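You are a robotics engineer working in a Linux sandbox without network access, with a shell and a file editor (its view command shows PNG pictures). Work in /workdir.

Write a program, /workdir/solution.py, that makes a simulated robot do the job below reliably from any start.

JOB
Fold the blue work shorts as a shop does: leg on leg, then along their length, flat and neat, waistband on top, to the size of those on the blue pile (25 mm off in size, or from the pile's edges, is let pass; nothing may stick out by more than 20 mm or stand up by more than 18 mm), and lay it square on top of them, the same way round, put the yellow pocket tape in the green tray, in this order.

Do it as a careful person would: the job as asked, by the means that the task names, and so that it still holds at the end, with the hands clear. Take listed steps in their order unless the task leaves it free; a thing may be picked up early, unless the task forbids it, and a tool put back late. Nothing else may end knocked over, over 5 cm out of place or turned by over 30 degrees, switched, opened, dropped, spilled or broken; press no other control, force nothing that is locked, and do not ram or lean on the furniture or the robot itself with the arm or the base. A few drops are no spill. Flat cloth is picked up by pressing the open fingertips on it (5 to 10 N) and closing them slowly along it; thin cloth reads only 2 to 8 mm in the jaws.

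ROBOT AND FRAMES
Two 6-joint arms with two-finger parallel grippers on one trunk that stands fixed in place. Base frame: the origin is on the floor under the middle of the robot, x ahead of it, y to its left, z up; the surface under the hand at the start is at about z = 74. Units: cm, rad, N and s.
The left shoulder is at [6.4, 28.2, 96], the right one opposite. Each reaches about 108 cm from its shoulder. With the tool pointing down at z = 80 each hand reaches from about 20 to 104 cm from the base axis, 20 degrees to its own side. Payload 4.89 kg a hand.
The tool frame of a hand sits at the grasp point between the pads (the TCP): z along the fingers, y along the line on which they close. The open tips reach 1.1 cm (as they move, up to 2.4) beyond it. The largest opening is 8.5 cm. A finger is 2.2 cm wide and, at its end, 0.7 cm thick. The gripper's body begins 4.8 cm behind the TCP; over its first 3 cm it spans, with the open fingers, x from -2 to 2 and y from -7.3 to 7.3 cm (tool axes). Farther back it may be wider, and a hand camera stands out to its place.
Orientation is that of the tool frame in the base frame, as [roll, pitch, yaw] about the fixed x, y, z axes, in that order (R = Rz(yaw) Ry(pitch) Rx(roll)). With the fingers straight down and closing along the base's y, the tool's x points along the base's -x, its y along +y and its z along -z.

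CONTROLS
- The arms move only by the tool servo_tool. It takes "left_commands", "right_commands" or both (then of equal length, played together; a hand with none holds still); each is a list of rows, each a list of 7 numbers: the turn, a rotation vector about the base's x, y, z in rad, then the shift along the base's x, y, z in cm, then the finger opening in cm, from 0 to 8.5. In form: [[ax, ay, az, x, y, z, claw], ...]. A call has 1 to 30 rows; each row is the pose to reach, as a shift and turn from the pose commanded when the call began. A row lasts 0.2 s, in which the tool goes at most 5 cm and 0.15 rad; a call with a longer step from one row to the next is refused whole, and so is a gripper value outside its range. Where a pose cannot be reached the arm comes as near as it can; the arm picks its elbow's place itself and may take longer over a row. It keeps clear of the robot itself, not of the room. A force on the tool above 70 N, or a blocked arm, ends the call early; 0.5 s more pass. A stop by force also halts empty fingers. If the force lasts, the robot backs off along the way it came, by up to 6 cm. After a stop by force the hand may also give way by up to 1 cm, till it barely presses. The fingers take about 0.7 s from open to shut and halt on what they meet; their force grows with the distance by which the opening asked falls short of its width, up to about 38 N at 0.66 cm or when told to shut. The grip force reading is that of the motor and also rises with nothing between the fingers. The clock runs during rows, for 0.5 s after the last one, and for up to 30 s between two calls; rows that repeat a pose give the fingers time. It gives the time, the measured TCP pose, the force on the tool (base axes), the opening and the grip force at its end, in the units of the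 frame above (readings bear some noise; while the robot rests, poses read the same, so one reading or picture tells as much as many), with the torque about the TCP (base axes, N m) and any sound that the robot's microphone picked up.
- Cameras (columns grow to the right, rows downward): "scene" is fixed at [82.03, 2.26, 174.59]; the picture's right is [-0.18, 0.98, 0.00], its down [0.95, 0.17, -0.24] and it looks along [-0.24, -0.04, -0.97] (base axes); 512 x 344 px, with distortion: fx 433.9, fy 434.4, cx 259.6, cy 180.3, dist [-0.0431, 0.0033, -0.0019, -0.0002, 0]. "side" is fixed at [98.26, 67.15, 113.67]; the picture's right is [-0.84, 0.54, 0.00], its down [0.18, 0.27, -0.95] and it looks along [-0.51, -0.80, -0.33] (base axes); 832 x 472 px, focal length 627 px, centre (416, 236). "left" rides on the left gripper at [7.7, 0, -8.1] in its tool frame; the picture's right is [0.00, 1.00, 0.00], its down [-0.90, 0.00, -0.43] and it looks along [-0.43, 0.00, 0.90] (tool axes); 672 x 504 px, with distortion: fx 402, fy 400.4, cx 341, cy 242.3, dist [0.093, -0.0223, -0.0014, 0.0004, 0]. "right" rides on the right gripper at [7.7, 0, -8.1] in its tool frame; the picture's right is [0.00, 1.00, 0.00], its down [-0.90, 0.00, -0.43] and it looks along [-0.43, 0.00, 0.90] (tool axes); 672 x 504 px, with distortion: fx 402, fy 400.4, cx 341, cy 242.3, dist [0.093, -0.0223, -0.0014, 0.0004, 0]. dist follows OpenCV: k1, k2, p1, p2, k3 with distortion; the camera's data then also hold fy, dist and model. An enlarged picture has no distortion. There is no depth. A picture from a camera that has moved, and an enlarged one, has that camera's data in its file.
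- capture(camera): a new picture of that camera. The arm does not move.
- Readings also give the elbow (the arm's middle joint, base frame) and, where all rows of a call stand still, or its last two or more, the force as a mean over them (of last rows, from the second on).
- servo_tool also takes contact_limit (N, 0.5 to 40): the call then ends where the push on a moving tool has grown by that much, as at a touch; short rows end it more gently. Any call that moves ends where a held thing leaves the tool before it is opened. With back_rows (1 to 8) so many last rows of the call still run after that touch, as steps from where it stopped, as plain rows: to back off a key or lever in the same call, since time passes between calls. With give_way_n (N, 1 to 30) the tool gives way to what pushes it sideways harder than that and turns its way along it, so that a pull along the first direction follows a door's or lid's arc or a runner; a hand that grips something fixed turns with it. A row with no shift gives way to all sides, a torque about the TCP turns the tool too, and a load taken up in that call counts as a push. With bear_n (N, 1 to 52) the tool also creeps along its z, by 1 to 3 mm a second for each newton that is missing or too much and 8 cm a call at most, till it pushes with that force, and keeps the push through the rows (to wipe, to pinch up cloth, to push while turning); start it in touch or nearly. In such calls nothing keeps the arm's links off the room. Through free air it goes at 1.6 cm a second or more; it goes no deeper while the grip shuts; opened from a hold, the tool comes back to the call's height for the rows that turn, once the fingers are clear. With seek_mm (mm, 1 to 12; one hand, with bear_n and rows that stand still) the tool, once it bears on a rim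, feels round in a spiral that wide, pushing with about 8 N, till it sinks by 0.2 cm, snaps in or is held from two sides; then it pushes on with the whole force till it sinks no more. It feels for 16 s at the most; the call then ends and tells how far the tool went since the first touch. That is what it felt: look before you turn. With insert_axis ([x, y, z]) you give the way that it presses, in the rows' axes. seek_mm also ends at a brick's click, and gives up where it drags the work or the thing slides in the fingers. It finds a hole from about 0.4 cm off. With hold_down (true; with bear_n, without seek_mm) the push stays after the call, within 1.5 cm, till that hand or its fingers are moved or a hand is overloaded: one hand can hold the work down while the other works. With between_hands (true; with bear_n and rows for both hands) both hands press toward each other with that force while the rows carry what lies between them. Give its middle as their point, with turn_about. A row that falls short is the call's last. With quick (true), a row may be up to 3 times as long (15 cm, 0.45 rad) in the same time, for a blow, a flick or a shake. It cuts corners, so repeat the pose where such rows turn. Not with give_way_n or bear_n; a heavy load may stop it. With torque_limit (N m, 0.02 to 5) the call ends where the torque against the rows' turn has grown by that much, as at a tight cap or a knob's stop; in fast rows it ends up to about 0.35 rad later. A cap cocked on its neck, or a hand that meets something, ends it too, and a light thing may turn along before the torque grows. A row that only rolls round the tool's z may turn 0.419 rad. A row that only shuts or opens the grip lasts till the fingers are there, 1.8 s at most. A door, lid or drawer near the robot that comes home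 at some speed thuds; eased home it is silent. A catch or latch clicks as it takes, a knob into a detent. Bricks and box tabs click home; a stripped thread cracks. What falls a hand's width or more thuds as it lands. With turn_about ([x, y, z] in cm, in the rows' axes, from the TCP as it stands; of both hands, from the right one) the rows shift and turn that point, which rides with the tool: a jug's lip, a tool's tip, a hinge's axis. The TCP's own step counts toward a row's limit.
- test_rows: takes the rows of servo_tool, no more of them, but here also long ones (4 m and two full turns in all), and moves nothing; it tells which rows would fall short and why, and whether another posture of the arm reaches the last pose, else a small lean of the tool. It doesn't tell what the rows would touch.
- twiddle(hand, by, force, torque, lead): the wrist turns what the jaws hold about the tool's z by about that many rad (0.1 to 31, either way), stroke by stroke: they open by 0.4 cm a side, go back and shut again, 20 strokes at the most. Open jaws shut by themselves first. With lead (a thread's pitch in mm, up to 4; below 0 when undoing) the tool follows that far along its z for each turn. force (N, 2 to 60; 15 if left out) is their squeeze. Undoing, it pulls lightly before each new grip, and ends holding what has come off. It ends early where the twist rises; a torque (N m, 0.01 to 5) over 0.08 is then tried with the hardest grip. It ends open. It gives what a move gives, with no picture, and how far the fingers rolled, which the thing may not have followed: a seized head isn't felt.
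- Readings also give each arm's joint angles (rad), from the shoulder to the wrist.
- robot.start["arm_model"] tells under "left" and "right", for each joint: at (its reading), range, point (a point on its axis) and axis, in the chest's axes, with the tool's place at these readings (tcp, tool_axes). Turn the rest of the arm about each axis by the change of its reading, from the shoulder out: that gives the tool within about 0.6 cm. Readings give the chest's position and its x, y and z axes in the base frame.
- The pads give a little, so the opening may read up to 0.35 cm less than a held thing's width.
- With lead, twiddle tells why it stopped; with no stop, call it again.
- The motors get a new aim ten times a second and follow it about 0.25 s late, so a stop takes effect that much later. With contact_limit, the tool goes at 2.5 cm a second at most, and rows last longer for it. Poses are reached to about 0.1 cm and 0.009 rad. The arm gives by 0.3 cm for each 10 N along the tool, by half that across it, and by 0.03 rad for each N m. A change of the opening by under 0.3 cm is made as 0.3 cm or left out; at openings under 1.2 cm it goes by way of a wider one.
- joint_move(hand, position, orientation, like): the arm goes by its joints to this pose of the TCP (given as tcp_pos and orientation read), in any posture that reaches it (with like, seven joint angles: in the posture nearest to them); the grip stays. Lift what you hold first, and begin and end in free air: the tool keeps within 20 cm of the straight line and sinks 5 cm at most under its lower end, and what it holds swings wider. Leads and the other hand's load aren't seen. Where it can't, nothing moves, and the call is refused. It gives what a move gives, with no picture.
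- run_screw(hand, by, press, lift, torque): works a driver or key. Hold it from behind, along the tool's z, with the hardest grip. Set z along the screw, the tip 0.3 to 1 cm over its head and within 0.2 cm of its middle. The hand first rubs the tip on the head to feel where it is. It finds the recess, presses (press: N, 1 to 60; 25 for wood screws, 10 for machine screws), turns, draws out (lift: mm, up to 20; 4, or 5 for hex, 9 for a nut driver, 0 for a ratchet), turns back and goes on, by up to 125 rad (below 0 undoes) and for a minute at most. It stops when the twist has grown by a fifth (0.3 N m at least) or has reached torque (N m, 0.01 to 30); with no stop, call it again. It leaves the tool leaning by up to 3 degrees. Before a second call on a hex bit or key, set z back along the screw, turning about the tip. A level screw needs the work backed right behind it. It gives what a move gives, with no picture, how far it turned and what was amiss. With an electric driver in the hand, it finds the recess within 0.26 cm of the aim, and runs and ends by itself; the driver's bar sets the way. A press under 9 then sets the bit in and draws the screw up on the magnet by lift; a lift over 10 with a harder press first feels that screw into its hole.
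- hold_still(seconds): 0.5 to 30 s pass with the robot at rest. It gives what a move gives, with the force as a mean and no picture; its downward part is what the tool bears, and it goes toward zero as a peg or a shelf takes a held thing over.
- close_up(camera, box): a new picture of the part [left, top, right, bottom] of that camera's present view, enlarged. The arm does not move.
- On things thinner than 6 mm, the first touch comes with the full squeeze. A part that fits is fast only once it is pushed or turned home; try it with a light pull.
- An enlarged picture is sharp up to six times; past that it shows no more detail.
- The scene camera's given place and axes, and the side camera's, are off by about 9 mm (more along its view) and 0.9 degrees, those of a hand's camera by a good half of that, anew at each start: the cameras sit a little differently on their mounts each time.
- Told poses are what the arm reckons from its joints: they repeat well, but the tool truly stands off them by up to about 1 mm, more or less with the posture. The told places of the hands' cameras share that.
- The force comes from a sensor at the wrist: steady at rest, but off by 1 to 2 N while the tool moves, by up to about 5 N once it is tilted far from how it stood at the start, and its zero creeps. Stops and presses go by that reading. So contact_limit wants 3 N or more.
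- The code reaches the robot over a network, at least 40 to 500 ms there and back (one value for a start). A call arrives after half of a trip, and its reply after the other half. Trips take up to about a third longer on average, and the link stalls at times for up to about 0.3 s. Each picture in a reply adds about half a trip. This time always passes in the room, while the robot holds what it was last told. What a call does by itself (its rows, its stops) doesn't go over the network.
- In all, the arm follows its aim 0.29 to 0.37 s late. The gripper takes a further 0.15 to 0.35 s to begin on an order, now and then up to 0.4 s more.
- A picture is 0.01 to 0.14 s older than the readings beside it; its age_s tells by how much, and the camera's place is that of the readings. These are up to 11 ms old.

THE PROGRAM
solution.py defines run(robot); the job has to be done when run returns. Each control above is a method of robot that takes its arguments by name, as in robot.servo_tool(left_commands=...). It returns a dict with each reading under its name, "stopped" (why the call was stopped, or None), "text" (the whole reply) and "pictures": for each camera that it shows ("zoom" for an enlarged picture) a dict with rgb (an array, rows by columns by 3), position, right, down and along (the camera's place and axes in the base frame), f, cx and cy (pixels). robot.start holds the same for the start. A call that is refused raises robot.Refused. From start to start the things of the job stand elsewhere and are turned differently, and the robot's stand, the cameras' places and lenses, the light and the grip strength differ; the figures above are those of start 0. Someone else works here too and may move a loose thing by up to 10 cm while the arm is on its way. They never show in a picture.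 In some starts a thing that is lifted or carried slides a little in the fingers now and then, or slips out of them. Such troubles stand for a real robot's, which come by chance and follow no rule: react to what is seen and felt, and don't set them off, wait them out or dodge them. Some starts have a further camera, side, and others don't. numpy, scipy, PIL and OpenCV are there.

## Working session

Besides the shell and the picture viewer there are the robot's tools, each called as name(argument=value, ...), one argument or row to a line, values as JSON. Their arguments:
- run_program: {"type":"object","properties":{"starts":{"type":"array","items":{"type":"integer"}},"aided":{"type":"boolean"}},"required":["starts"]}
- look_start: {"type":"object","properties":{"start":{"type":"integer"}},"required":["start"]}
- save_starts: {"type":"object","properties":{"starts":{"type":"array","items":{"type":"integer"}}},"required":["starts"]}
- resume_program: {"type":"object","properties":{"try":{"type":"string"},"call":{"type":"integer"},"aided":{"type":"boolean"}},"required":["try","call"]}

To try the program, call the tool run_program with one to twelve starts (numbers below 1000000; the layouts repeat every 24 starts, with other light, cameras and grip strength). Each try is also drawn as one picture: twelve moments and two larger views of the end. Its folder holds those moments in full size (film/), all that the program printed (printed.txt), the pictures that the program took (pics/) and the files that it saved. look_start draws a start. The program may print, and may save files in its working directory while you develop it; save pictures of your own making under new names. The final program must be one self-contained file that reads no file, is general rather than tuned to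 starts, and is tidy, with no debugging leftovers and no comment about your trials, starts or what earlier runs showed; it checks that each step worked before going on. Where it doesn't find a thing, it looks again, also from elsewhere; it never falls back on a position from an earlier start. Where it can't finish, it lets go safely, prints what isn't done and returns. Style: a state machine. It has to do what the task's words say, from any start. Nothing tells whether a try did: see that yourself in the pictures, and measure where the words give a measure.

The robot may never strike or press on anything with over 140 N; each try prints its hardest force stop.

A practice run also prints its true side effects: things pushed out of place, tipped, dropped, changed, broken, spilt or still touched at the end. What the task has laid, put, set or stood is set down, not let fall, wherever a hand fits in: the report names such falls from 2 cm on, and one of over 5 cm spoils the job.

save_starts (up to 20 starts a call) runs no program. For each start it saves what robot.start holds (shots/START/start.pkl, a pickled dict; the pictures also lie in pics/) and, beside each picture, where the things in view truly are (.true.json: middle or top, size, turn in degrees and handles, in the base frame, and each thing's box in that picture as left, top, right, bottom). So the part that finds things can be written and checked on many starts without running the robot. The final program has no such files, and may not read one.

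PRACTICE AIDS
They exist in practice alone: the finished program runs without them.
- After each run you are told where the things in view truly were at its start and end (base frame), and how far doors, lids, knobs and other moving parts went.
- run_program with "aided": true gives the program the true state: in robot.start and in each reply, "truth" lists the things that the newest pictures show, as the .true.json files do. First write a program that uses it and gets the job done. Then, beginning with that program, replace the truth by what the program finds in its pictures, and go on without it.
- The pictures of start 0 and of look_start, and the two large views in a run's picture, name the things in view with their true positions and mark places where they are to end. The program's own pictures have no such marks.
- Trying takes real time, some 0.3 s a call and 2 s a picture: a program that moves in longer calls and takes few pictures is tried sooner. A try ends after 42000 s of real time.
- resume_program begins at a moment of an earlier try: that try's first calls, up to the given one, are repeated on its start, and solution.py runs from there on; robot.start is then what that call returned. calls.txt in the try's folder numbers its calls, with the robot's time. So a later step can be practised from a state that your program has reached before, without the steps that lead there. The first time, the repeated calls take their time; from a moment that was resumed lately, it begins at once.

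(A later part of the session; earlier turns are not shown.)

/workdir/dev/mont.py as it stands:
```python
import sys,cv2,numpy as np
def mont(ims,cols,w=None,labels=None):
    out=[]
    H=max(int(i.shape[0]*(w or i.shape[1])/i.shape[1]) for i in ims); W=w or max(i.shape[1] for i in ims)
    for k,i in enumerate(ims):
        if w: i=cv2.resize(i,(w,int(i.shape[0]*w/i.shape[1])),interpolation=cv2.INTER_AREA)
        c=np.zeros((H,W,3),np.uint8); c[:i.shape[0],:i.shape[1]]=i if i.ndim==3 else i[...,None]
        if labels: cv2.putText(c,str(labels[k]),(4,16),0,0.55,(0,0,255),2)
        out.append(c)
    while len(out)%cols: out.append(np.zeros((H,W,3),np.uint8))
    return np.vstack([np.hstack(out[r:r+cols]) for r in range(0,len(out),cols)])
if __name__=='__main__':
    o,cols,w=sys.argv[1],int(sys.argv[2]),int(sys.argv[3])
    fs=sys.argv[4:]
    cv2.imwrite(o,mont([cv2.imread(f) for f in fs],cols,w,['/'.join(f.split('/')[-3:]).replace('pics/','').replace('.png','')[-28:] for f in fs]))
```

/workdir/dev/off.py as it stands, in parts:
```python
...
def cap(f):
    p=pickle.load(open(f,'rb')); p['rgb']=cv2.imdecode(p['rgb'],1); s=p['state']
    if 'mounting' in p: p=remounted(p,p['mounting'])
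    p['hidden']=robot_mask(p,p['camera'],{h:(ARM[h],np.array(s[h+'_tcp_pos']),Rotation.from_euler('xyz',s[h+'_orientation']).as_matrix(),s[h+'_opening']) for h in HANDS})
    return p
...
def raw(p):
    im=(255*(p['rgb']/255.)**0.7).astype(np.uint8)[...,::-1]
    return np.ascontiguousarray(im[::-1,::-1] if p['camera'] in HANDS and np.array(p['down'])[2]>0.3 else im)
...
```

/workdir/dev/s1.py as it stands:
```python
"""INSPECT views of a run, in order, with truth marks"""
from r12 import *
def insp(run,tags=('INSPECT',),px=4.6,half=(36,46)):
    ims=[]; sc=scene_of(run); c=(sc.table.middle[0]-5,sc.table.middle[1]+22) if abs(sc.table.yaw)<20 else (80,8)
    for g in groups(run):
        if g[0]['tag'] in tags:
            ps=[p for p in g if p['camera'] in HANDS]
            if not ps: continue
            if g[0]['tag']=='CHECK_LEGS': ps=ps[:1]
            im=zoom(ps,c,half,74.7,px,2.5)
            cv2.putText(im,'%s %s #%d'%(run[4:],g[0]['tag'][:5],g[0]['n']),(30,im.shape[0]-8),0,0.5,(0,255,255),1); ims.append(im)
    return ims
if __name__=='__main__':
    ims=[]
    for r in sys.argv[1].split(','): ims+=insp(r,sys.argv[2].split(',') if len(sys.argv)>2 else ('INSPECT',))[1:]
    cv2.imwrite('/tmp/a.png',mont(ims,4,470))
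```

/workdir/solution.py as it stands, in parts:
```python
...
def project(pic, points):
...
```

```bash
cd /workdir; tail -n +61 runs/012_start36/log.txt | grep -v '^       own' | cut -c1-200 | head -70; awk '/^class Dev/{f=1} f' runs/012_start36/solution.py | cut -c1-260; cat dev/chain3.py
```

```text
swing pump 17.5 C [33.0, -1.5, 75.0] W [34.2, 17.6, 74.9] [33.7, 14.7, 74.1] H [23.6, 27.5, 74.5] [19.4, 28.3, 77.3] top 87.7 box [[13.1, 26.8], [34.2, 17.6], [33.0, -1.5], [16.3, -0.0]]
  #28 capture side swings
  #29 capture scene swings
  #30 rows 15 wall 3544 t 221.7  L [ 71.4 -20.1 108.9] F[ 0.6 -3.8 -0.8] o0.62 R [ 67.5 -42.6 110.1] F[1.9 5.4 0.2] o0.66
hang 0.5 C [8.1, 1.8, 86.1] W [4.4, 17.2, 84.8] [1.8, 15.5, 83.0] H [2.1, 28.6, 89.9] [-0.1, 28.9, 91.3] top 110.2 box [[-1.8, 28.1], [3.5, 28.3], [7.8, 1.1], [-0.7, -0.0]]
  #31 rows 4 wall 3594 t 223.5  L [ 87.7 -25.3  86.3] F[ 0.4 -2.1  1.2] o0.62 R [ 83.6 -47.8  87.4] F[1.3 4.6 1.8] o0.66
swing single 17.5 C [28.7, -1.6, 78.8] W [29.2, 17.4, 78.1] [28.7, 14.5, 76.2] H [19.8, 28.0, 78.0] [16.7, 28.5, 77.3] top 87.5 box [[11.3, 26.8], [20.9, 27.4], [28.8, -1.7], [12.2, 2.8]]
  #32 capture side swings
  #33 capture scene swings
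  #34 rows 11 wall 3690 t 226.9  L [ 86.4 -24.9 107.8] F[ 0.9 -2.3 -1. ] o0.62 R [ 82.3 -47.3 109.1] F[1.3 3.6 0.2] o0.66
hang 16.0 C [22.5, 1.8, 84.5] W [19.0, 17.3, 83.6] [16.0, 15.4, 82.0] H [16.9, 28.5, 89.4] [14.6, 28.9, 90.7] top 109.2 box [[13.1, 27.8], [19.1, 28.1], [22.2, 0.9], [15.0, -0.0]]
  #35 rows 6 wall 3744 t 229.0  L [ 87.6 -25.3  86.3] F[ 0.4 -2.4  1.1] o0.62 R [ 83.6 -47.7  87.4] F[1.6 4.1 2. ] o0.66
swing pump early 17.5 C [35.9, -1.1, 75.3] W [36.3, 17.9, 75.3] [36.7, 14.9, 74.1] H [27.8, 28.1, 74.4] [24.1, 28.6, 74.1] top 87.6 box [[17.6, 29.2], [28.8, 27.0], [35.9, -1.1], [16.4, -0.1]]
  #36 capture side swings
  #37 capture scene swings
  #38 rows 16 wall 3870 t 233.4  L [ 71.6 -20.2 109. ] F[ 1.1 -2.3 -0.4] o0.62 R [ 67.5 -42.5 110.2] F[1.6 3.3 0.5] o0.66
hang 0.5 C [8.6, 1.1, 86.1] W [5.5, 17.0, 84.9] [2.8, 15.1, 82.9] H [3.2, 28.6, 90.4] [0.6, 29.1, 91.2] top 110.3 box [[-1.1, 27.8], [3.3, 28.5], [8.2, 0.4], [-0.5, 0.0]]
  #39 rows 4 wall 3908 t 235.0  L [ 87.6 -25.3  86.3] F[ 0.9 -2.1  0.8] o0.62 R [ 83.7 -47.8  87.4] F[1.5 3.8 1.6] o0.66
swing single early 17.5 C [33.0, -2.3, 75.2] W [34.8, 16.8, 75.1] [34.0, 13.9, 74.1] H [26.7, 27.4, 74.7] [23.1, 28.0, 74.2] top 87.5 box [[17.0, 29.4], [27.7, 26.5], [33.0, -2.3], [16.3, -0.0]]
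  #40 capture side swings
  #41 capture scene swings
  #42 rows 11 wall 3990 t 238.4  L [ 86.8 -25.1 107.1] F[ 0.5 -2.4 -1. ] o0.62 R [ 82.7 -47.5 108.2] F[1.5 3.6 0.2] o0.66
hang 16.5 C [22.7, 1.8, 83.6] W [19.1, 17.3, 82.7] [16.0, 15.4, 81.2] H [17.6, 28.7, 88.3] [14.9, 29.3, 89.5] top 108.3 box [[14.0, 28.6], [19.4, 28.2], [22.4, 1.0], [15.5, 0.0]]
  #43 rows 6 wall 4037 t 240.4  L [ 87.6 -25.3  87.4] F[ 1.1 -1.2  0.7] o0.62 R [ 83.6 -47.7  88.5] F[1.1 2.7 2.5] o0.66
swing pump small 17.5 C [33.5, -1.6, 75.2] W [34.2, 17.4, 74.9] [34.1, 14.5, 74.1] H [26.4, 27.6, 74.8] [22.5, 28.1, 74.2] top 88.6 box [[17.2, 29.4], [27.3, 26.8], [33.5, -1.6], [16.3, -0.0]]
  #44 capture side swings
  #45 capture scene swings
  #46 rows 11 wall 4119 t 243.8  L [ 87.8 -25.4 107. ] F[ 0.4 -3.5 -0.6] o0.62 R [ 83.7 -47.8 108. ] F[1.2 4.3 0.4] o0.66
hang 17.5 C [23.7, 1.8, 83.5] W [20.1, 17.1, 82.6] [17.1, 15.4, 81.1] H [18.7, 28.7, 88.1] [16.0, 29.4, 89.4] top 108.2 box [[15.0, 28.4], [20.5, 28.1], [23.4, 1.0], [16.5, -0.0]]
  #47 rows 6 wall 4167 t 245.8  L [ 79.2 -22.6  86.1] F[ 0.4 -2.7  0.2] o0.59 R [ 75.  -45.   87.3] F[1.4 3.6 1.8] o0.66
swing static 17.5 C [22.5, -0.1, 78.0] W [20.8, 18.1, 77.5] [17.6, 15.6, 77.3] H [17.9, 27.6, 78.5] [14.4, 29.5, 77.8] top 87.5 box [[6.4, 29.2], [17.5, 28.1], [22.5, -0.1], [4.1, 2.7]]
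  #48 capture side swings
  #49 capture scene swings
  #50 rows 12 wall 4378 t 249.3  L [ 86.3 -24.9 108.1] F[ 1.  -1.6 -0.9] o0.62 R [ 82.3 -47.3 109.3] F[1.1 3.2 0.1] o0.66
hang 16.0 C [24.9, 0.6, 85.6] W [22.2, 17.1, 84.3] [19.5, 15.0, 82.5] H [19.2, 28.5, 89.4] [16.3, 29.6, 90.3] top 109.4 box [[14.5, 28.1], [19.2, 28.5], [24.9, 0.6], [15.0, -0.0]]
  #51 rows 6 wall 4520 t 251.6  L [ 87.7 -25.4  86.2] F[ 0.7 -2.   0.3] o0.59 R [ 83.6 -47.8  87.3] F[1.2 3.2 1.7] o0.66
swing pump early 17.5 C [35.7, -1.2, 75.5] W [36.5, 17.7, 75.8] [36.8, 14.9, 74.3] H [28.8, 28.2, 74.9] [24.6, 29.0, 74.1] top 87.5 box [[17.9, 29.5], [28.8, 28.2], [35.7, -1.2], [16.4, 0.0]]
  #52 capture side swings
  #53 capture scene swings
  #54 rows 9 wall 4632 t 254.6  L [ 73.6 -20.9  80.1] F[ 0.3 -1.1  2.1] o0.59 R [ 66.8 -42.4  80.1] F[2.2 3.6 4.3] o0.66
down C [27.0, 0.3, 79.8] W [26.9, 19.0, 79.6] [28.4, 16.6, 78.1] H [19.9, 29.2, 79.5] [19.0, 30.4, 77.3] top 80.2 box [[0.5, 27.8], [19.0, 30.4], [27.2, -0.1], [1.7, 0.0]]
  #55 capture side swings
  #56 rows 7 wall 4696 t 257.5  L [ 70.1 -19.8  83.2] F[ 1.5 -0.8  0.7] o2.65 R [ 63.2 -41.2  83.2] F[2.9 3.  3.2] o2.61
released C [27.0, 0.3, 79.7] W [26.9, 19.0, 79.6] [28.4, 16.6, 78.0] H [19.9, 29.2, 79.5] [19.0, 30.4, 77.3] top 80.1 box [[0.3, 27.9], [19.0, 30.4], [27.2, -0.1], [0.8, 0.9]]
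== end
  #57 rows 8 wall 4702 t 260.2  L [82.9  6.  92.5] F[0.1 2.9 0.8] o8.50 R [ 81.4 -36.3 108. ] F[-0.4 -0.7 -0.1] o8.46
  #58 capture right end
  #59 capture left end
  #60 capture side end
[{'name': 'blue work shorts', 'centre': [81.9, -34.6, 78.2], 'corners': [[65.7, -44.7, 78.9], [82.7, -52.8, 77.3], [99.9, -26.3, 78.8], [74.4, -19.1, 77.9]], 'top_z': 80.1, 'own_corners': [[84.0, -51.
  #61 rows 6 wall 4720 t 262.8  R [ 96.3 -27.8  81.4] F[-0.4  0.4  0.7] o0.00
  #62 rows 5 wall 4757 t 264.6  R [ 96.5 -27.9  80.2] F[-2.8  1.3 10.2] o0.00
  #63 rows 2 wall 4781 t 265.8  R [ 96.6 -27.9  85. ] F[0.2 0.5 0.1] o0.00
pat [24.5  2.5] 15.0 tip z 77.82 C [27.1, 0.2, 79.5] W [26.9, 19.1, 79.6] [28.4, 16.6, 78.0] H [19.9, 29.2, 79.5] [19.0, 30.4, 77.3] top 80.1 box [[0.3, 27.9], [19.0, 30.4], [27.3, -0.2], [0.8, 0.9]]
  #64 rows 6 wall 4796 t 267.8  R [ 92.  -41.7  81.4] F[-0.7 -0.1  0.8] o0.00
  #65 rows 5 wall 4836 t 269.5  R [ 92.1 -41.7  80.1] F[-4.1  0.3 12.4] o0.00
  #66 rows 2 wall 4859 t 270.6  R [ 92.1 -41.7  84.9] F[-0.4  0.  -0.3] o0.00
pat [24.5 17. ] 15.0 tip z 77.72 C [27.1, 0.2, 79.5] W [26.9, 19.1, 79.1] [28.4, 16.6, 77.7] H [19.9, 29.2, 79.5] [19.0, 30.4, 77.3] top 80.1 box [[0.3, 27.9], [19.0, 30.4], [27.3, -0.2], [0.8, 0.9]]
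  #67 rows 7 wall 4872 t 272.8  R [ 74.5 -21.2  81.4] F[-0.6  0.2  1.2] o0.00
  #68 rows 5 wall 4912 t 274.5  R [ 74.6 -21.1  80.3] F[-1.2  1.2  8.9] o0.00
  #69 rows 2 wall 4937 t 275.7  R [ 74.6 -21.2  85.4] F[ 0.  -0.3 -0.3] o0.00
pat [1.5 2.8] 15.0 tip z 77.93 C [27.1, 0.2, 79.5] W [26.9, 19.1, 79.2] [28.4, 16.6, 77.7] H [19.9, 29.2, 79.5] [19.0, 30.4, 77.3] top 80.1 box [[0.3, 27.9], [19.0, 30.4], [27.3, -0.2], [1.1, 0.4]]
  #70 rows 5 wall 4948 t 277.4  R [ 71.4 -30.9  81.4] F[-0.2 -0.3  0.9] o0.00
  #71 rows 5 wall 4990 t 279.1  R [ 71.4 -30.8  80.4] F[-3.9  0.4 12.8] o0.00
  #72 rows 2 wall 5012 t 280.3  R [ 71.4 -30.9  85.3] F[ 0.1  0.1 -0.2] o0.00
pat [ 1.5 13. ] 15.0 tip z 78.00 C [27.1, 0.2, 79.5] W [26.9, 19.1, 79.2] [28.4, 16.6, 77.7] H [19.9, 29.2, 79.5] [19.0, 30.4, 77.3] top 80.1 box [[0.2, 27.9], [19.0, 30.4], [27.3, -0.2], [1.1, 0.4]]
  #73 rows 5 wall 5027 t 282.0  R [ 67.8 -41.8  81.4] F[0.  0.1 0.8] o0.00
  #74 rows 5 wall 5071 t 283.8  R [ 67.9 -41.8  80.2] F[-4.  -0.5 12.2] o0.00
  #75 rows 2 wall 5096 t 284.9  R [ 67.8 -41.8  85.2] F[-0.1 -0.1 -0.2] o0.00
pat [ 1.5 24.5] 15.0 tip z 77.78 C [27.1, 0.3, 79.5] W [26.9, 19.1, 79.2] [28.4, 16.6, 77.7] H [19.9, 29.2, 79.5] [19.0, 30.4, 77.3] top 80.1 box [[0.2, 27.9], [19.0, 30.4], [27.3, -0.2], [1.1, 0.4]]
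class Dev(Logged):
    CAP = 999.0
    def pat(s, hand, xy, yaw, force, height, frame, rows=5):
        b, hands = s.body, s.hands
        p = first(hands.pinch_options(hand, xy, yaw, 30, height=height, opening=0.5))
        if not p: return log('no pat', xy)
        pose = p.pose._replace(grip=0.0); move = b.move()
        if dist(b.pos(hand)[:2], xy) > 12: hands.travel({hand: hands.above(hand, pose, 5.0)}, move)
        move.to({hand: hands.above(hand, pose, 3.0)}).to({hand: pose}, step=2.5).run()
        b.move().wait([hand], rows).run(bear_n=force); z = hands.tips()[hand][2]
        b.move().shift([hand], 5.5 * UP).run(); log('pat', frame.local(xy), force, 'tip z %.2f' % z, s.own(frame))
    def views(s):
        P = s.scene.pile
        s.hands.look({'right': s.body.viewpoint('right', P.place((13.0, 15.0)), 44.0), 'left': gaze(at(P.place((-2.0, -36.0)), TABLE_Z + 16.0), at(P.place((12.0, 10.0)), PILE_TOP))}); s.snap('side')
    def swing_poses(s, reach, span, way, roll, lead):
        P = s.scene.pile; near = s.over_pile(2.5, 19.0, span, roll, lead); paths = {}
        for h, p in near.items():
            paths[h] = s.body.arm[h].leaning_path([p.tip + at((reach - 2.5 + a) * P.a, z - 19.0) for a, z in [*way, (0, 30), (0, 8)]], p.rot, 0.8)
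        return [dict(zip(HANDS, ps)) for ps in zip(*paths.values())][:-2] if all(paths.values()) else None
    def experiment(s):
        b, hands = s.body, s.hands
        restore(s, *R36); s.doubled = Frame([95.0, 30.0], 5.0); s.where = s.doubled.place((-23.0, 14.0))
        print(s.step(State.CHECK_LEGS)); P = s.scene.pile; D = s.doubled
        s.tag('creases')
        def side(): hands.look({'right': gaze(at((72.0, -26.0), TABLE_Z + 17.0), at((86.0, 8.0), TABLE_Z))})
        side()
        s.pat('left', np.array([94.0, 11.5]), 0.0, 8.0, 0.7, D)
        s.pat('left', np.array([94.0, 11.5]), 0.0, 25.0, 0.7, D, 12)
        s.pat('left', np.array([91.8, 11.7]), 0.0, 15.0, 0.7, D)
        s.pat('left', np.array([50.8, -1.0]), 0.0, 15.0, 0.7, D)
        side()
        s.step(State.FOLD); s.tag('swings'); span = hands.span()
        def fits(reach): return s.swing_poses(reach, span, [], 30.0, 2.0) is not None
        reach = first(a for a in np.arange(30.0, 5.0, -0.5) if fits(a)); log('reach', reach, 'span', span)
        move = hands.lift(b.move(), 22.0); got = {}
        for k, name in enumerate(('pump', 'single', 'pump early', 'single early', 'pump small', 'static', None)):
            name = name or max(got, key=got.get)
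            path = s.swing_poses(reach, span, SW[name], 30.0, 2.0)
            hands.carry(move, path[0], 4.0).wait(HANDS, 5).run(); hands.check_holds(); log('hang', reach + SW[name][0][0], s.own(P))
            if not k: s.snap('side')
            move = hands.follow(b.move(), path[1:], 14.9); move.run(); log('swing', name, reach, s.own(P)); s.snap('side', 'scene')
            t = s.spy.shorts(); got[name] = min(P.local(q[:2])[0] for q in [t['neck'], *t['own_corners'][2:]])
            move = b.move().to(s.swing_poses(reach, span, [(-2, 26)], 30.0, 2.0)[0], step=6.0)
        path = [s.over_pile(mix(2.5, reach - 3, u), mix(2.3, 7.5, u), span, mix(50.0, 30.0, u), 2.0 * u) for u in np.linspace(1.0, 0.0, 5)]
        hands.follow(b.move(), path + [s.over_pile(2.5, 1.3, span, 50.0)], 5.0).run(); log('down', s.own(P)); s.snap('side')
        hands.let_go(b.move(), HANDS, 2.6).run(); log('released', s.own(P))
        s.tag('end'); s.views(); log(s.spy.truth)
        for ab in ((24.5, 2.5), (24.5, 17.0), (1.5, 2.8), (1.5, 13.0), (1.5, 24.5)): s.pat('right', P.place(ab), P.yaw, 15.0, 4.4, P)
        s.views(); print('patted', s.own(P))
def run(robot):
    print('clock', time.time(), robot.start['time'], [k for k in robot.start if k in ('arm_model', 'truth', 'pictures')])
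    if robot.start['time'] < 1: return
    d = Dev(robot)
    try: d.experiment()
    except Exception: log(traceback.format_exc()); print(traceback.format_exc()[-900:]); d.snap('scene', 'side')
    print('clock', time.time())
from chain2 import *
import sys,cv2
M=[dict(wn=wn,c=c,damp=d,drag=dr,mu=mu,L=L,open=o) for wn,c,d,dr,mu,L,o in ((7,3.5,.3,0,.7,26,10),(7,4.5,1,0.005,.5,26,30),(12,3.5,.6,0,.7,26,10),(7,4,1,0.005,1.0,24,0),(9,4,.5,0,.7,18,-50))]
AF=-11.0
def rows(p,n):
    r=[(min(a,0),max(h,2),70,.2) for a,h in p.reshape(-1,2)]; last=np.array(r[-1]); 
    return r+[tuple(last+(np.array([AF,1.3,70,.2])-last)*s) for s in (1/3,2/3,1)]
def evaluate(Ps,n):
    R=[rows(p,n) for p in Ps]; H,X=batch([dict(m,rows=r) for r in R for m in M],0.2*len(R[0])+0.6,0.0025)
    end=X[:,-1,-1,0].reshape(len(Ps),-1); L=np.array([m['L'] for m in M]); peak=np.where(X[:,:,-1,1]<0.3,X[:,:,-1,0],-50).max(1).reshape(len(Ps),-1)
    early=np.where(X[:,:,-1,1]<0.8,np.maximum(-X[:,:,-1,0],0),0).max(1).reshape(len(Ps),-1)
    R=np.array(R); st=np.diff(R[:,:,:2],axis=1); over=np.maximum(np.linalg.norm(st,axis=2)-13,0).sum(1)
    far=np.maximum(R[:,1:,0],R[:,:-1,0]); over+=np.maximum(abs(st[:,:,0])-(7.5-0.35*far),0).sum(1)+np.maximum(R[:,:,1]-36,0).sum(1)
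    short=AF+L-end
    return -short.mean(1)-0.7*short.max(1)+0.5*np.minimum(peak-(AF+L),4).min(1)-2*over-0.3*early.max(1),short,peak
if __name__=='__main__':
    n=int(sys.argv[1]); rng=np.random.default_rng(0)
    init={4:[(-16,27),(-8,27),(0,24),(0,14),(-4,8)],6:[(0,28),(-7,28),(-16,28),(-8,27),(0,24),(0,14),(-4,8)]}[n]
    mu=np.ravel(init).astype(float); sd=np.full(len(mu),3.0)
    for it in range(16):
        Ps=mu+sd*rng.standard_normal((160,len(mu))); s,short,peak=evaluate(Ps,n); k=np.argsort(-np.nan_to_num(s,nan=-999))[:20]
        mu=Ps[k].mean(0); sd=0.6*Ps[k].std(0)+0.4*sd+0.02
    s,short,peak=evaluate(np.array([mu,np.ravel(init)]),n); print(np.round(np.array(rows(mu,n))[:,:2],1).tolist(),s.round(1),short.round(1),peak.round(1),sep='\n')
```

```bash
cd /workdir; grep -n -A8 '^SW' runs/012_start36/solution.py | cut -c1-300; cat dev/chain2.py; cd dev; python3 - <<'E'
from off import *
ims=[]
for n in (26,28,32,36,44,48,55):
    p=cap('/workdir/runs/012_start36/cap%03d.pkl'%n); px,_=project(p,np.array([[88,-32,88.]])); u,v=px[0].astype(int)
    im=raw(p)[max(v-130,0):v+110,max(u-150,0):u+150]; im=cv2.resize(im,None,fx=1.55,fy=1.55); cv2.putText(im,str(n),(5,20),0,0.7,(0,255,255),2); ims.append(im)
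p=cap('/workdir/runs/012_start36/cap037.pkl'); ims.append(raw(p))
cv2.imwrite('/tmp/a.png',mont(ims,4,465))
E
```

```text
1512:SW = {
1513- 'pump': [(-1.5, 30), (-8, 29), (-17, 29.5), (-7.5, 33), (0, 29.5), (0, 20), (0, 8)],
1514- 'single': [(-17, 31), (-7.5, 30), (0, 31), (0, 20), (0, 8)],
1515- 'pump early': [(-1.5, 30), (-8, 30), (-17, 31), (-7.5, 32), (0, 25), (0, 13), (0, 8)],
1516- 'single early': [(-17, 31), (-7.5, 30), (0, 25), (0, 13), (0, 8)],
1517- 'pump small': [(-1, 29), (-6, 29), (-12, 29), (-6, 30), (0, 28), (0, 18), (0, 9)],
1518- 'static': [(0, 29), (0, 26), (0, 23), (-1, 20), (-3, 16), (-6, 12), (-9, 8)],
1519-}
1520-class Dev(Logged):
"""batched 2-D flap with a clamped root on a lagging hand"""
import numpy as np
def hand(rows,wn,dt,T,pre=0.0):
    "rows: (a, h, phi, duration); first row is the start"
    P=np.array(rows,float); tt=np.r_[0,np.cumsum(P[1:,3])]+pre
    t=np.arange(0,T,dt); ts=np.floor(t/0.1)*0.1+0.1
    from scipy.signal import lfilter
    aim=np.stack([np.interp(ts,tt,P[:,k]) for k in range(3)],1)-P[0,:3]; k=np.exp(-wn*dt)
    for _ in range(2): aim=lfilter([1-k],[1,-k],aim,axis=0)
    return aim+P[0,:3]
def sim(H,L,c,damp,drag,mu,dt,n=9,keep=50):
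    "H: (N,T,3); angle coordinates"
    N,T,_=H.shape; l=(L/n)[:,None]*np.ones(n); EI=981*c**3
    tri=np.tril(np.ones((n,n)))  # node i = sum_{j<=i} l e_j
    m=np.ones(n); m[-1]=0.5; S=(m[:,None,None]*tri[:,:,None]*tri[:,None,:]).sum(0); W=tri.T@m
    th=np.zeros((N,n)); om=np.zeros((N,n)); acc=np.zeros_like(H); acc[:,1:-1]=np.diff(H,2,axis=1)/dt**2; vel=np.gradient(H,dt,axis=1)
    D=np.eye(n)-np.eye(n,k=-1); K=D.T@D; K[0,0]+=1.0; kb=(EI/l[:,0]**4)[:,None,None]*K; out=[]; anchor=np.zeros((N,n))
    for k in range(-int(0.8/dt),T):
        q=max(k,0); s,co=np.sin(th),np.cos(th); d=th[:,:,None]-th[:,None,:]
        x=H[:,q,0,None]+np.cumsum(l*s,1); z=H[:,q,1,None]-np.cumsum(l*co,1)
        vx=vel[:,q,0,None]+np.cumsum(l*co*om,1); vz=vel[:,q,1,None]+np.cumsum(l*s*om,1)
        vn=vx*co+vz*s; dn=drag[:,None]*abs(vn)*vn; dm=damp[:,None] if k>=0 else 14.0
        fx=-acc[:,q,0,None]-dm*vx-dn*co; fz=-981-acc[:,q,1,None]-dm*vz-dn*s
        nrm=np.maximum(np.where(z<0,-z*2e4-np.minimum(vz,5)*120,0),0); ft=np.clip(-(x-anchor)*1e4-vx*60,-mu[:,None]*nrm,mu[:,None]*nrm)
        anchor=np.where(abs(ft)<mu[:,None]*nrm,anchor,x+ft/1e4); fx=fx+ft; fz=fz+nrm
        Q=(co*((fx*m)@tri)+s*((fz*m)@tri))/l-np.einsum('nij,nj->ni',S*np.sin(d),om**2)-np.einsum('nij,nj->ni',kb,th+0.012*om)
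        Q[:,0]+=2*EI/l[:,0]**4*np.radians(H[:,q,2])
        om=om+dt*np.linalg.solve(S*np.cos(d)+dt*(0.012+dt)*kb,Q[...,None])[...,0]; th=th+dt*om
        if k>=0 and k%keep==0: out.append(np.stack([x,z],-1))
    return np.stack(out,1)
def batch(trials,T,dt=0.002):
    H=np.array([hand(t['rows'],t['wn'],dt,T) for t in trials]); H[...,2]+=np.array([t['open'] for t in trials])[:,None]
    g=lambda k:np.array([t[k] for t in trials],float)
    return H[:,::50],sim(H,g('L'),g('c'),g('damp'),g('drag'),g('mu'),dt)
def old(stride,dip):
    return [(-2*stride,29.5,70,0),(-stride,29.5,70,.2),(0,29.5,70,.2+max(stride-8,0)*0.04),(0,29.5-dip,70,.2),(0,20,70,.2)]
if __name__=='__main__':
    import itertools
    V=((12,.3),(12,3.5),(12,7),(8,2),(14,2)); obs=np.array([0.8,2.8,6,7,-0.5])
    P=[dict(wn=wn,c=c,damp=d,drag=dr,mu=0.7,L=26,open=o) for wn,c,d,dr,o in itertools.product((7,10,14,20),(3.5,4.5,5.5),(0.3,1.0,2.0),(0,0.01),(10,40))]
    H,X=batch([dict(p,rows=old(*v)) for p in P for v in V],2.0)
    E=X[:,-1,-1,0].reshape(len(P),-1); st=(X[:,0,-1,0]-H[:,0,0]).reshape(len(P),-1)[:,0]
    for k in np.argsort(abs(E-obs).mean(1))[:14]: print(P[k],E[k].round(1),st[k].round(1),abs(E[k]-obs).mean().round(2))
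```

View /tmp/a.png

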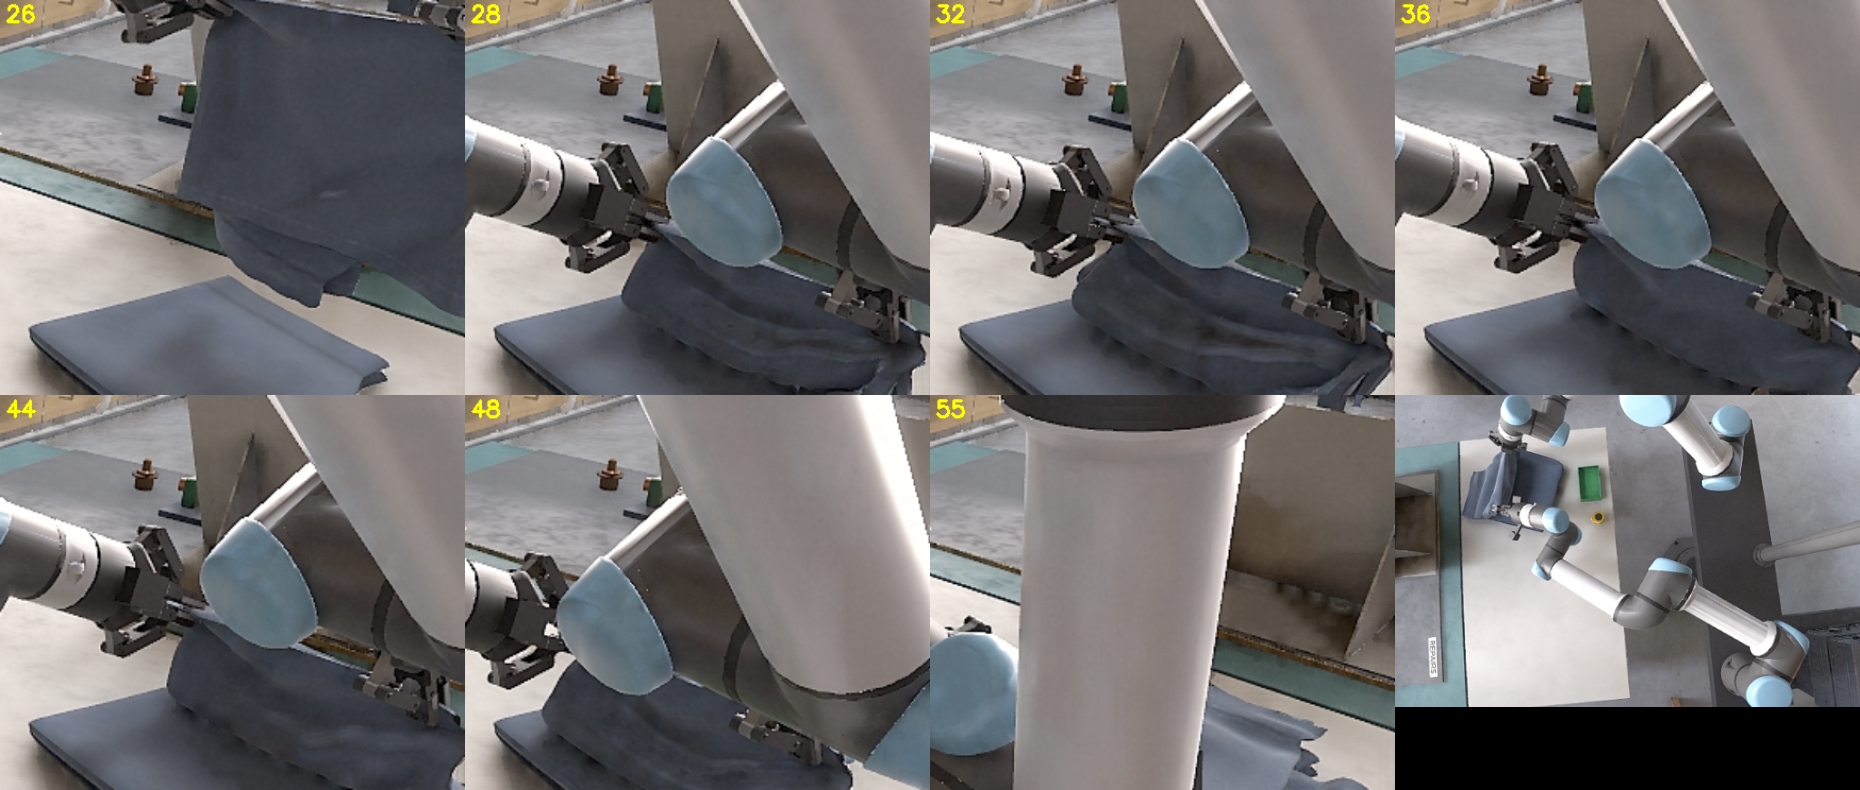

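```bash
cd /workdir/dev; awk '/def open_out/{f=1} /def leg_on_leg/{f=0} f' job_e11.py; for r in 25 29 34 36 43 47; do tail -1 ../runs/011_start$r/printed.txt | cut -c1-330; done; python3 s1.py 011_start25,011_start29,011_start34,011_start36,011_start43,011_start47 INSPECT,CHECK_LEGS; python3 -c "
import cv2; im=cv2.imread('/tmp/a.png'); print(im.shape); h=im.shape[0]; k=(h//367+1)//2*367; cv2.imwrite('/tmp/a.png',im[:k]); cv2.imwrite('/tmp/b.png',im[k:])"
```

```text
    def open_out(self):
        """Both hands take the waistband and draw the shorts out flat, legs trailing."""
        hands = self.hands
        places = [(point + 1.0 * outward, heading(outward) + 90.0) for point, outward in self.waist.grips]
        _, pinches = min((hands.pinch_pair(dict(zip(HANDS, order)), slack=30) for order in (places, places[::-1])), key=lambda r: r[0])
        if not pinches:
            return State.REGRIP
        hands.pinch(pinches, ease=1.3)
        frame = self.scene.place_to_open_out()
        self.where, self.laid = frame.place((-22.0, 0.0)), None

        def path(span):
            return hands.longest_drape({h: at(frame.place((0.0, -SIDE[h] * span / 2)), TABLE_Z + 0.7) for h in HANDS}, frame.yaw, LENGTH, 64.0)

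        hands.carry(hands.lift(self.body.move(), 12.0), first(path(min(hands.span(), 28.0)) or []), 6.0).run()
        self.release_flat(hands.follow(self.body.move(), path(hands.tighten(WAIST + 2.0) - 0.8)))
        return State.INSPECT

    # -- folding

SURVEY CALIBRATE PARK_TAPE INSPECT LIFT_HEAP TAKE_TAIL SPREAD INSPECT REGRIP INSPECT REGRIP INSPECT REGRIP INSPECT REGRIP INSPECT REGRIP TAKE_TAIL INSPECT REGRIP SPREAD INSPECT REGRIP t 247
SURVEY CALIBRATE PARK_TAPE INSPECT LIFT_HEAP TAKE_TAIL SPREAD INSPECT REGRIP INSPECT REGRIP INSPECT REGRIP INSPECT REGRIP SPREAD INSPECT LEG_ON_LEG CHECK_LEGS FOLD LEG_ON_LEG CHECK_LEGS FOLD STACK CHECK_STACK STOW_TAPE CHECK_TAPE t 319
SURVEY CALIBRATE PARK_TAPE INSPECT LIFT_HEAP TAKE_TAIL SPREAD INSPECT REGRIP SPREAD INSPECT LEG_ON_LEG CHECK_LEGS FOLD STACK CHECK_STACK STOW_TAPE CHECK_TAPE t 228
SURVEY CALIBRATE PARK_TAPE INSPECT LIFT_HEAP TAKE_TAIL SPREAD INSPECT REGRIP SPREAD INSPECT OPEN_OUT INSPECT LEG_ON_LEG CHECK_LEGS INSPECT INSPECT REGRIP SPREAD INSPECT REGRIP SPREAD INSPECT OPEN_OUT t 280
SURVEY CALIBRATE PARK_TAPE INSPECT LIFT_HEAP TAKE_TAIL SPREAD INSPECT LEG_ON_LEG CHECK_LEGS FOLD STACK CHECK_STACK STOW_TAPE CHECK_TAPE t 224
SURVEY CALIBRATE PARK_TAPE INSPECT LIFT_HEAP TAKE_TAIL SPREAD INSPECT LIFT_HEAP TAKE_TAIL SPREAD INSPECT REGRIP SPREAD INSPECT OPEN_OUT INSPECT LEG_ON_LEG CHECK_LEGS LEG_ON_LEG CHECK_LEGS INSPECT REGRIP SPREAD t 284
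(2936, 1880, 3)
```

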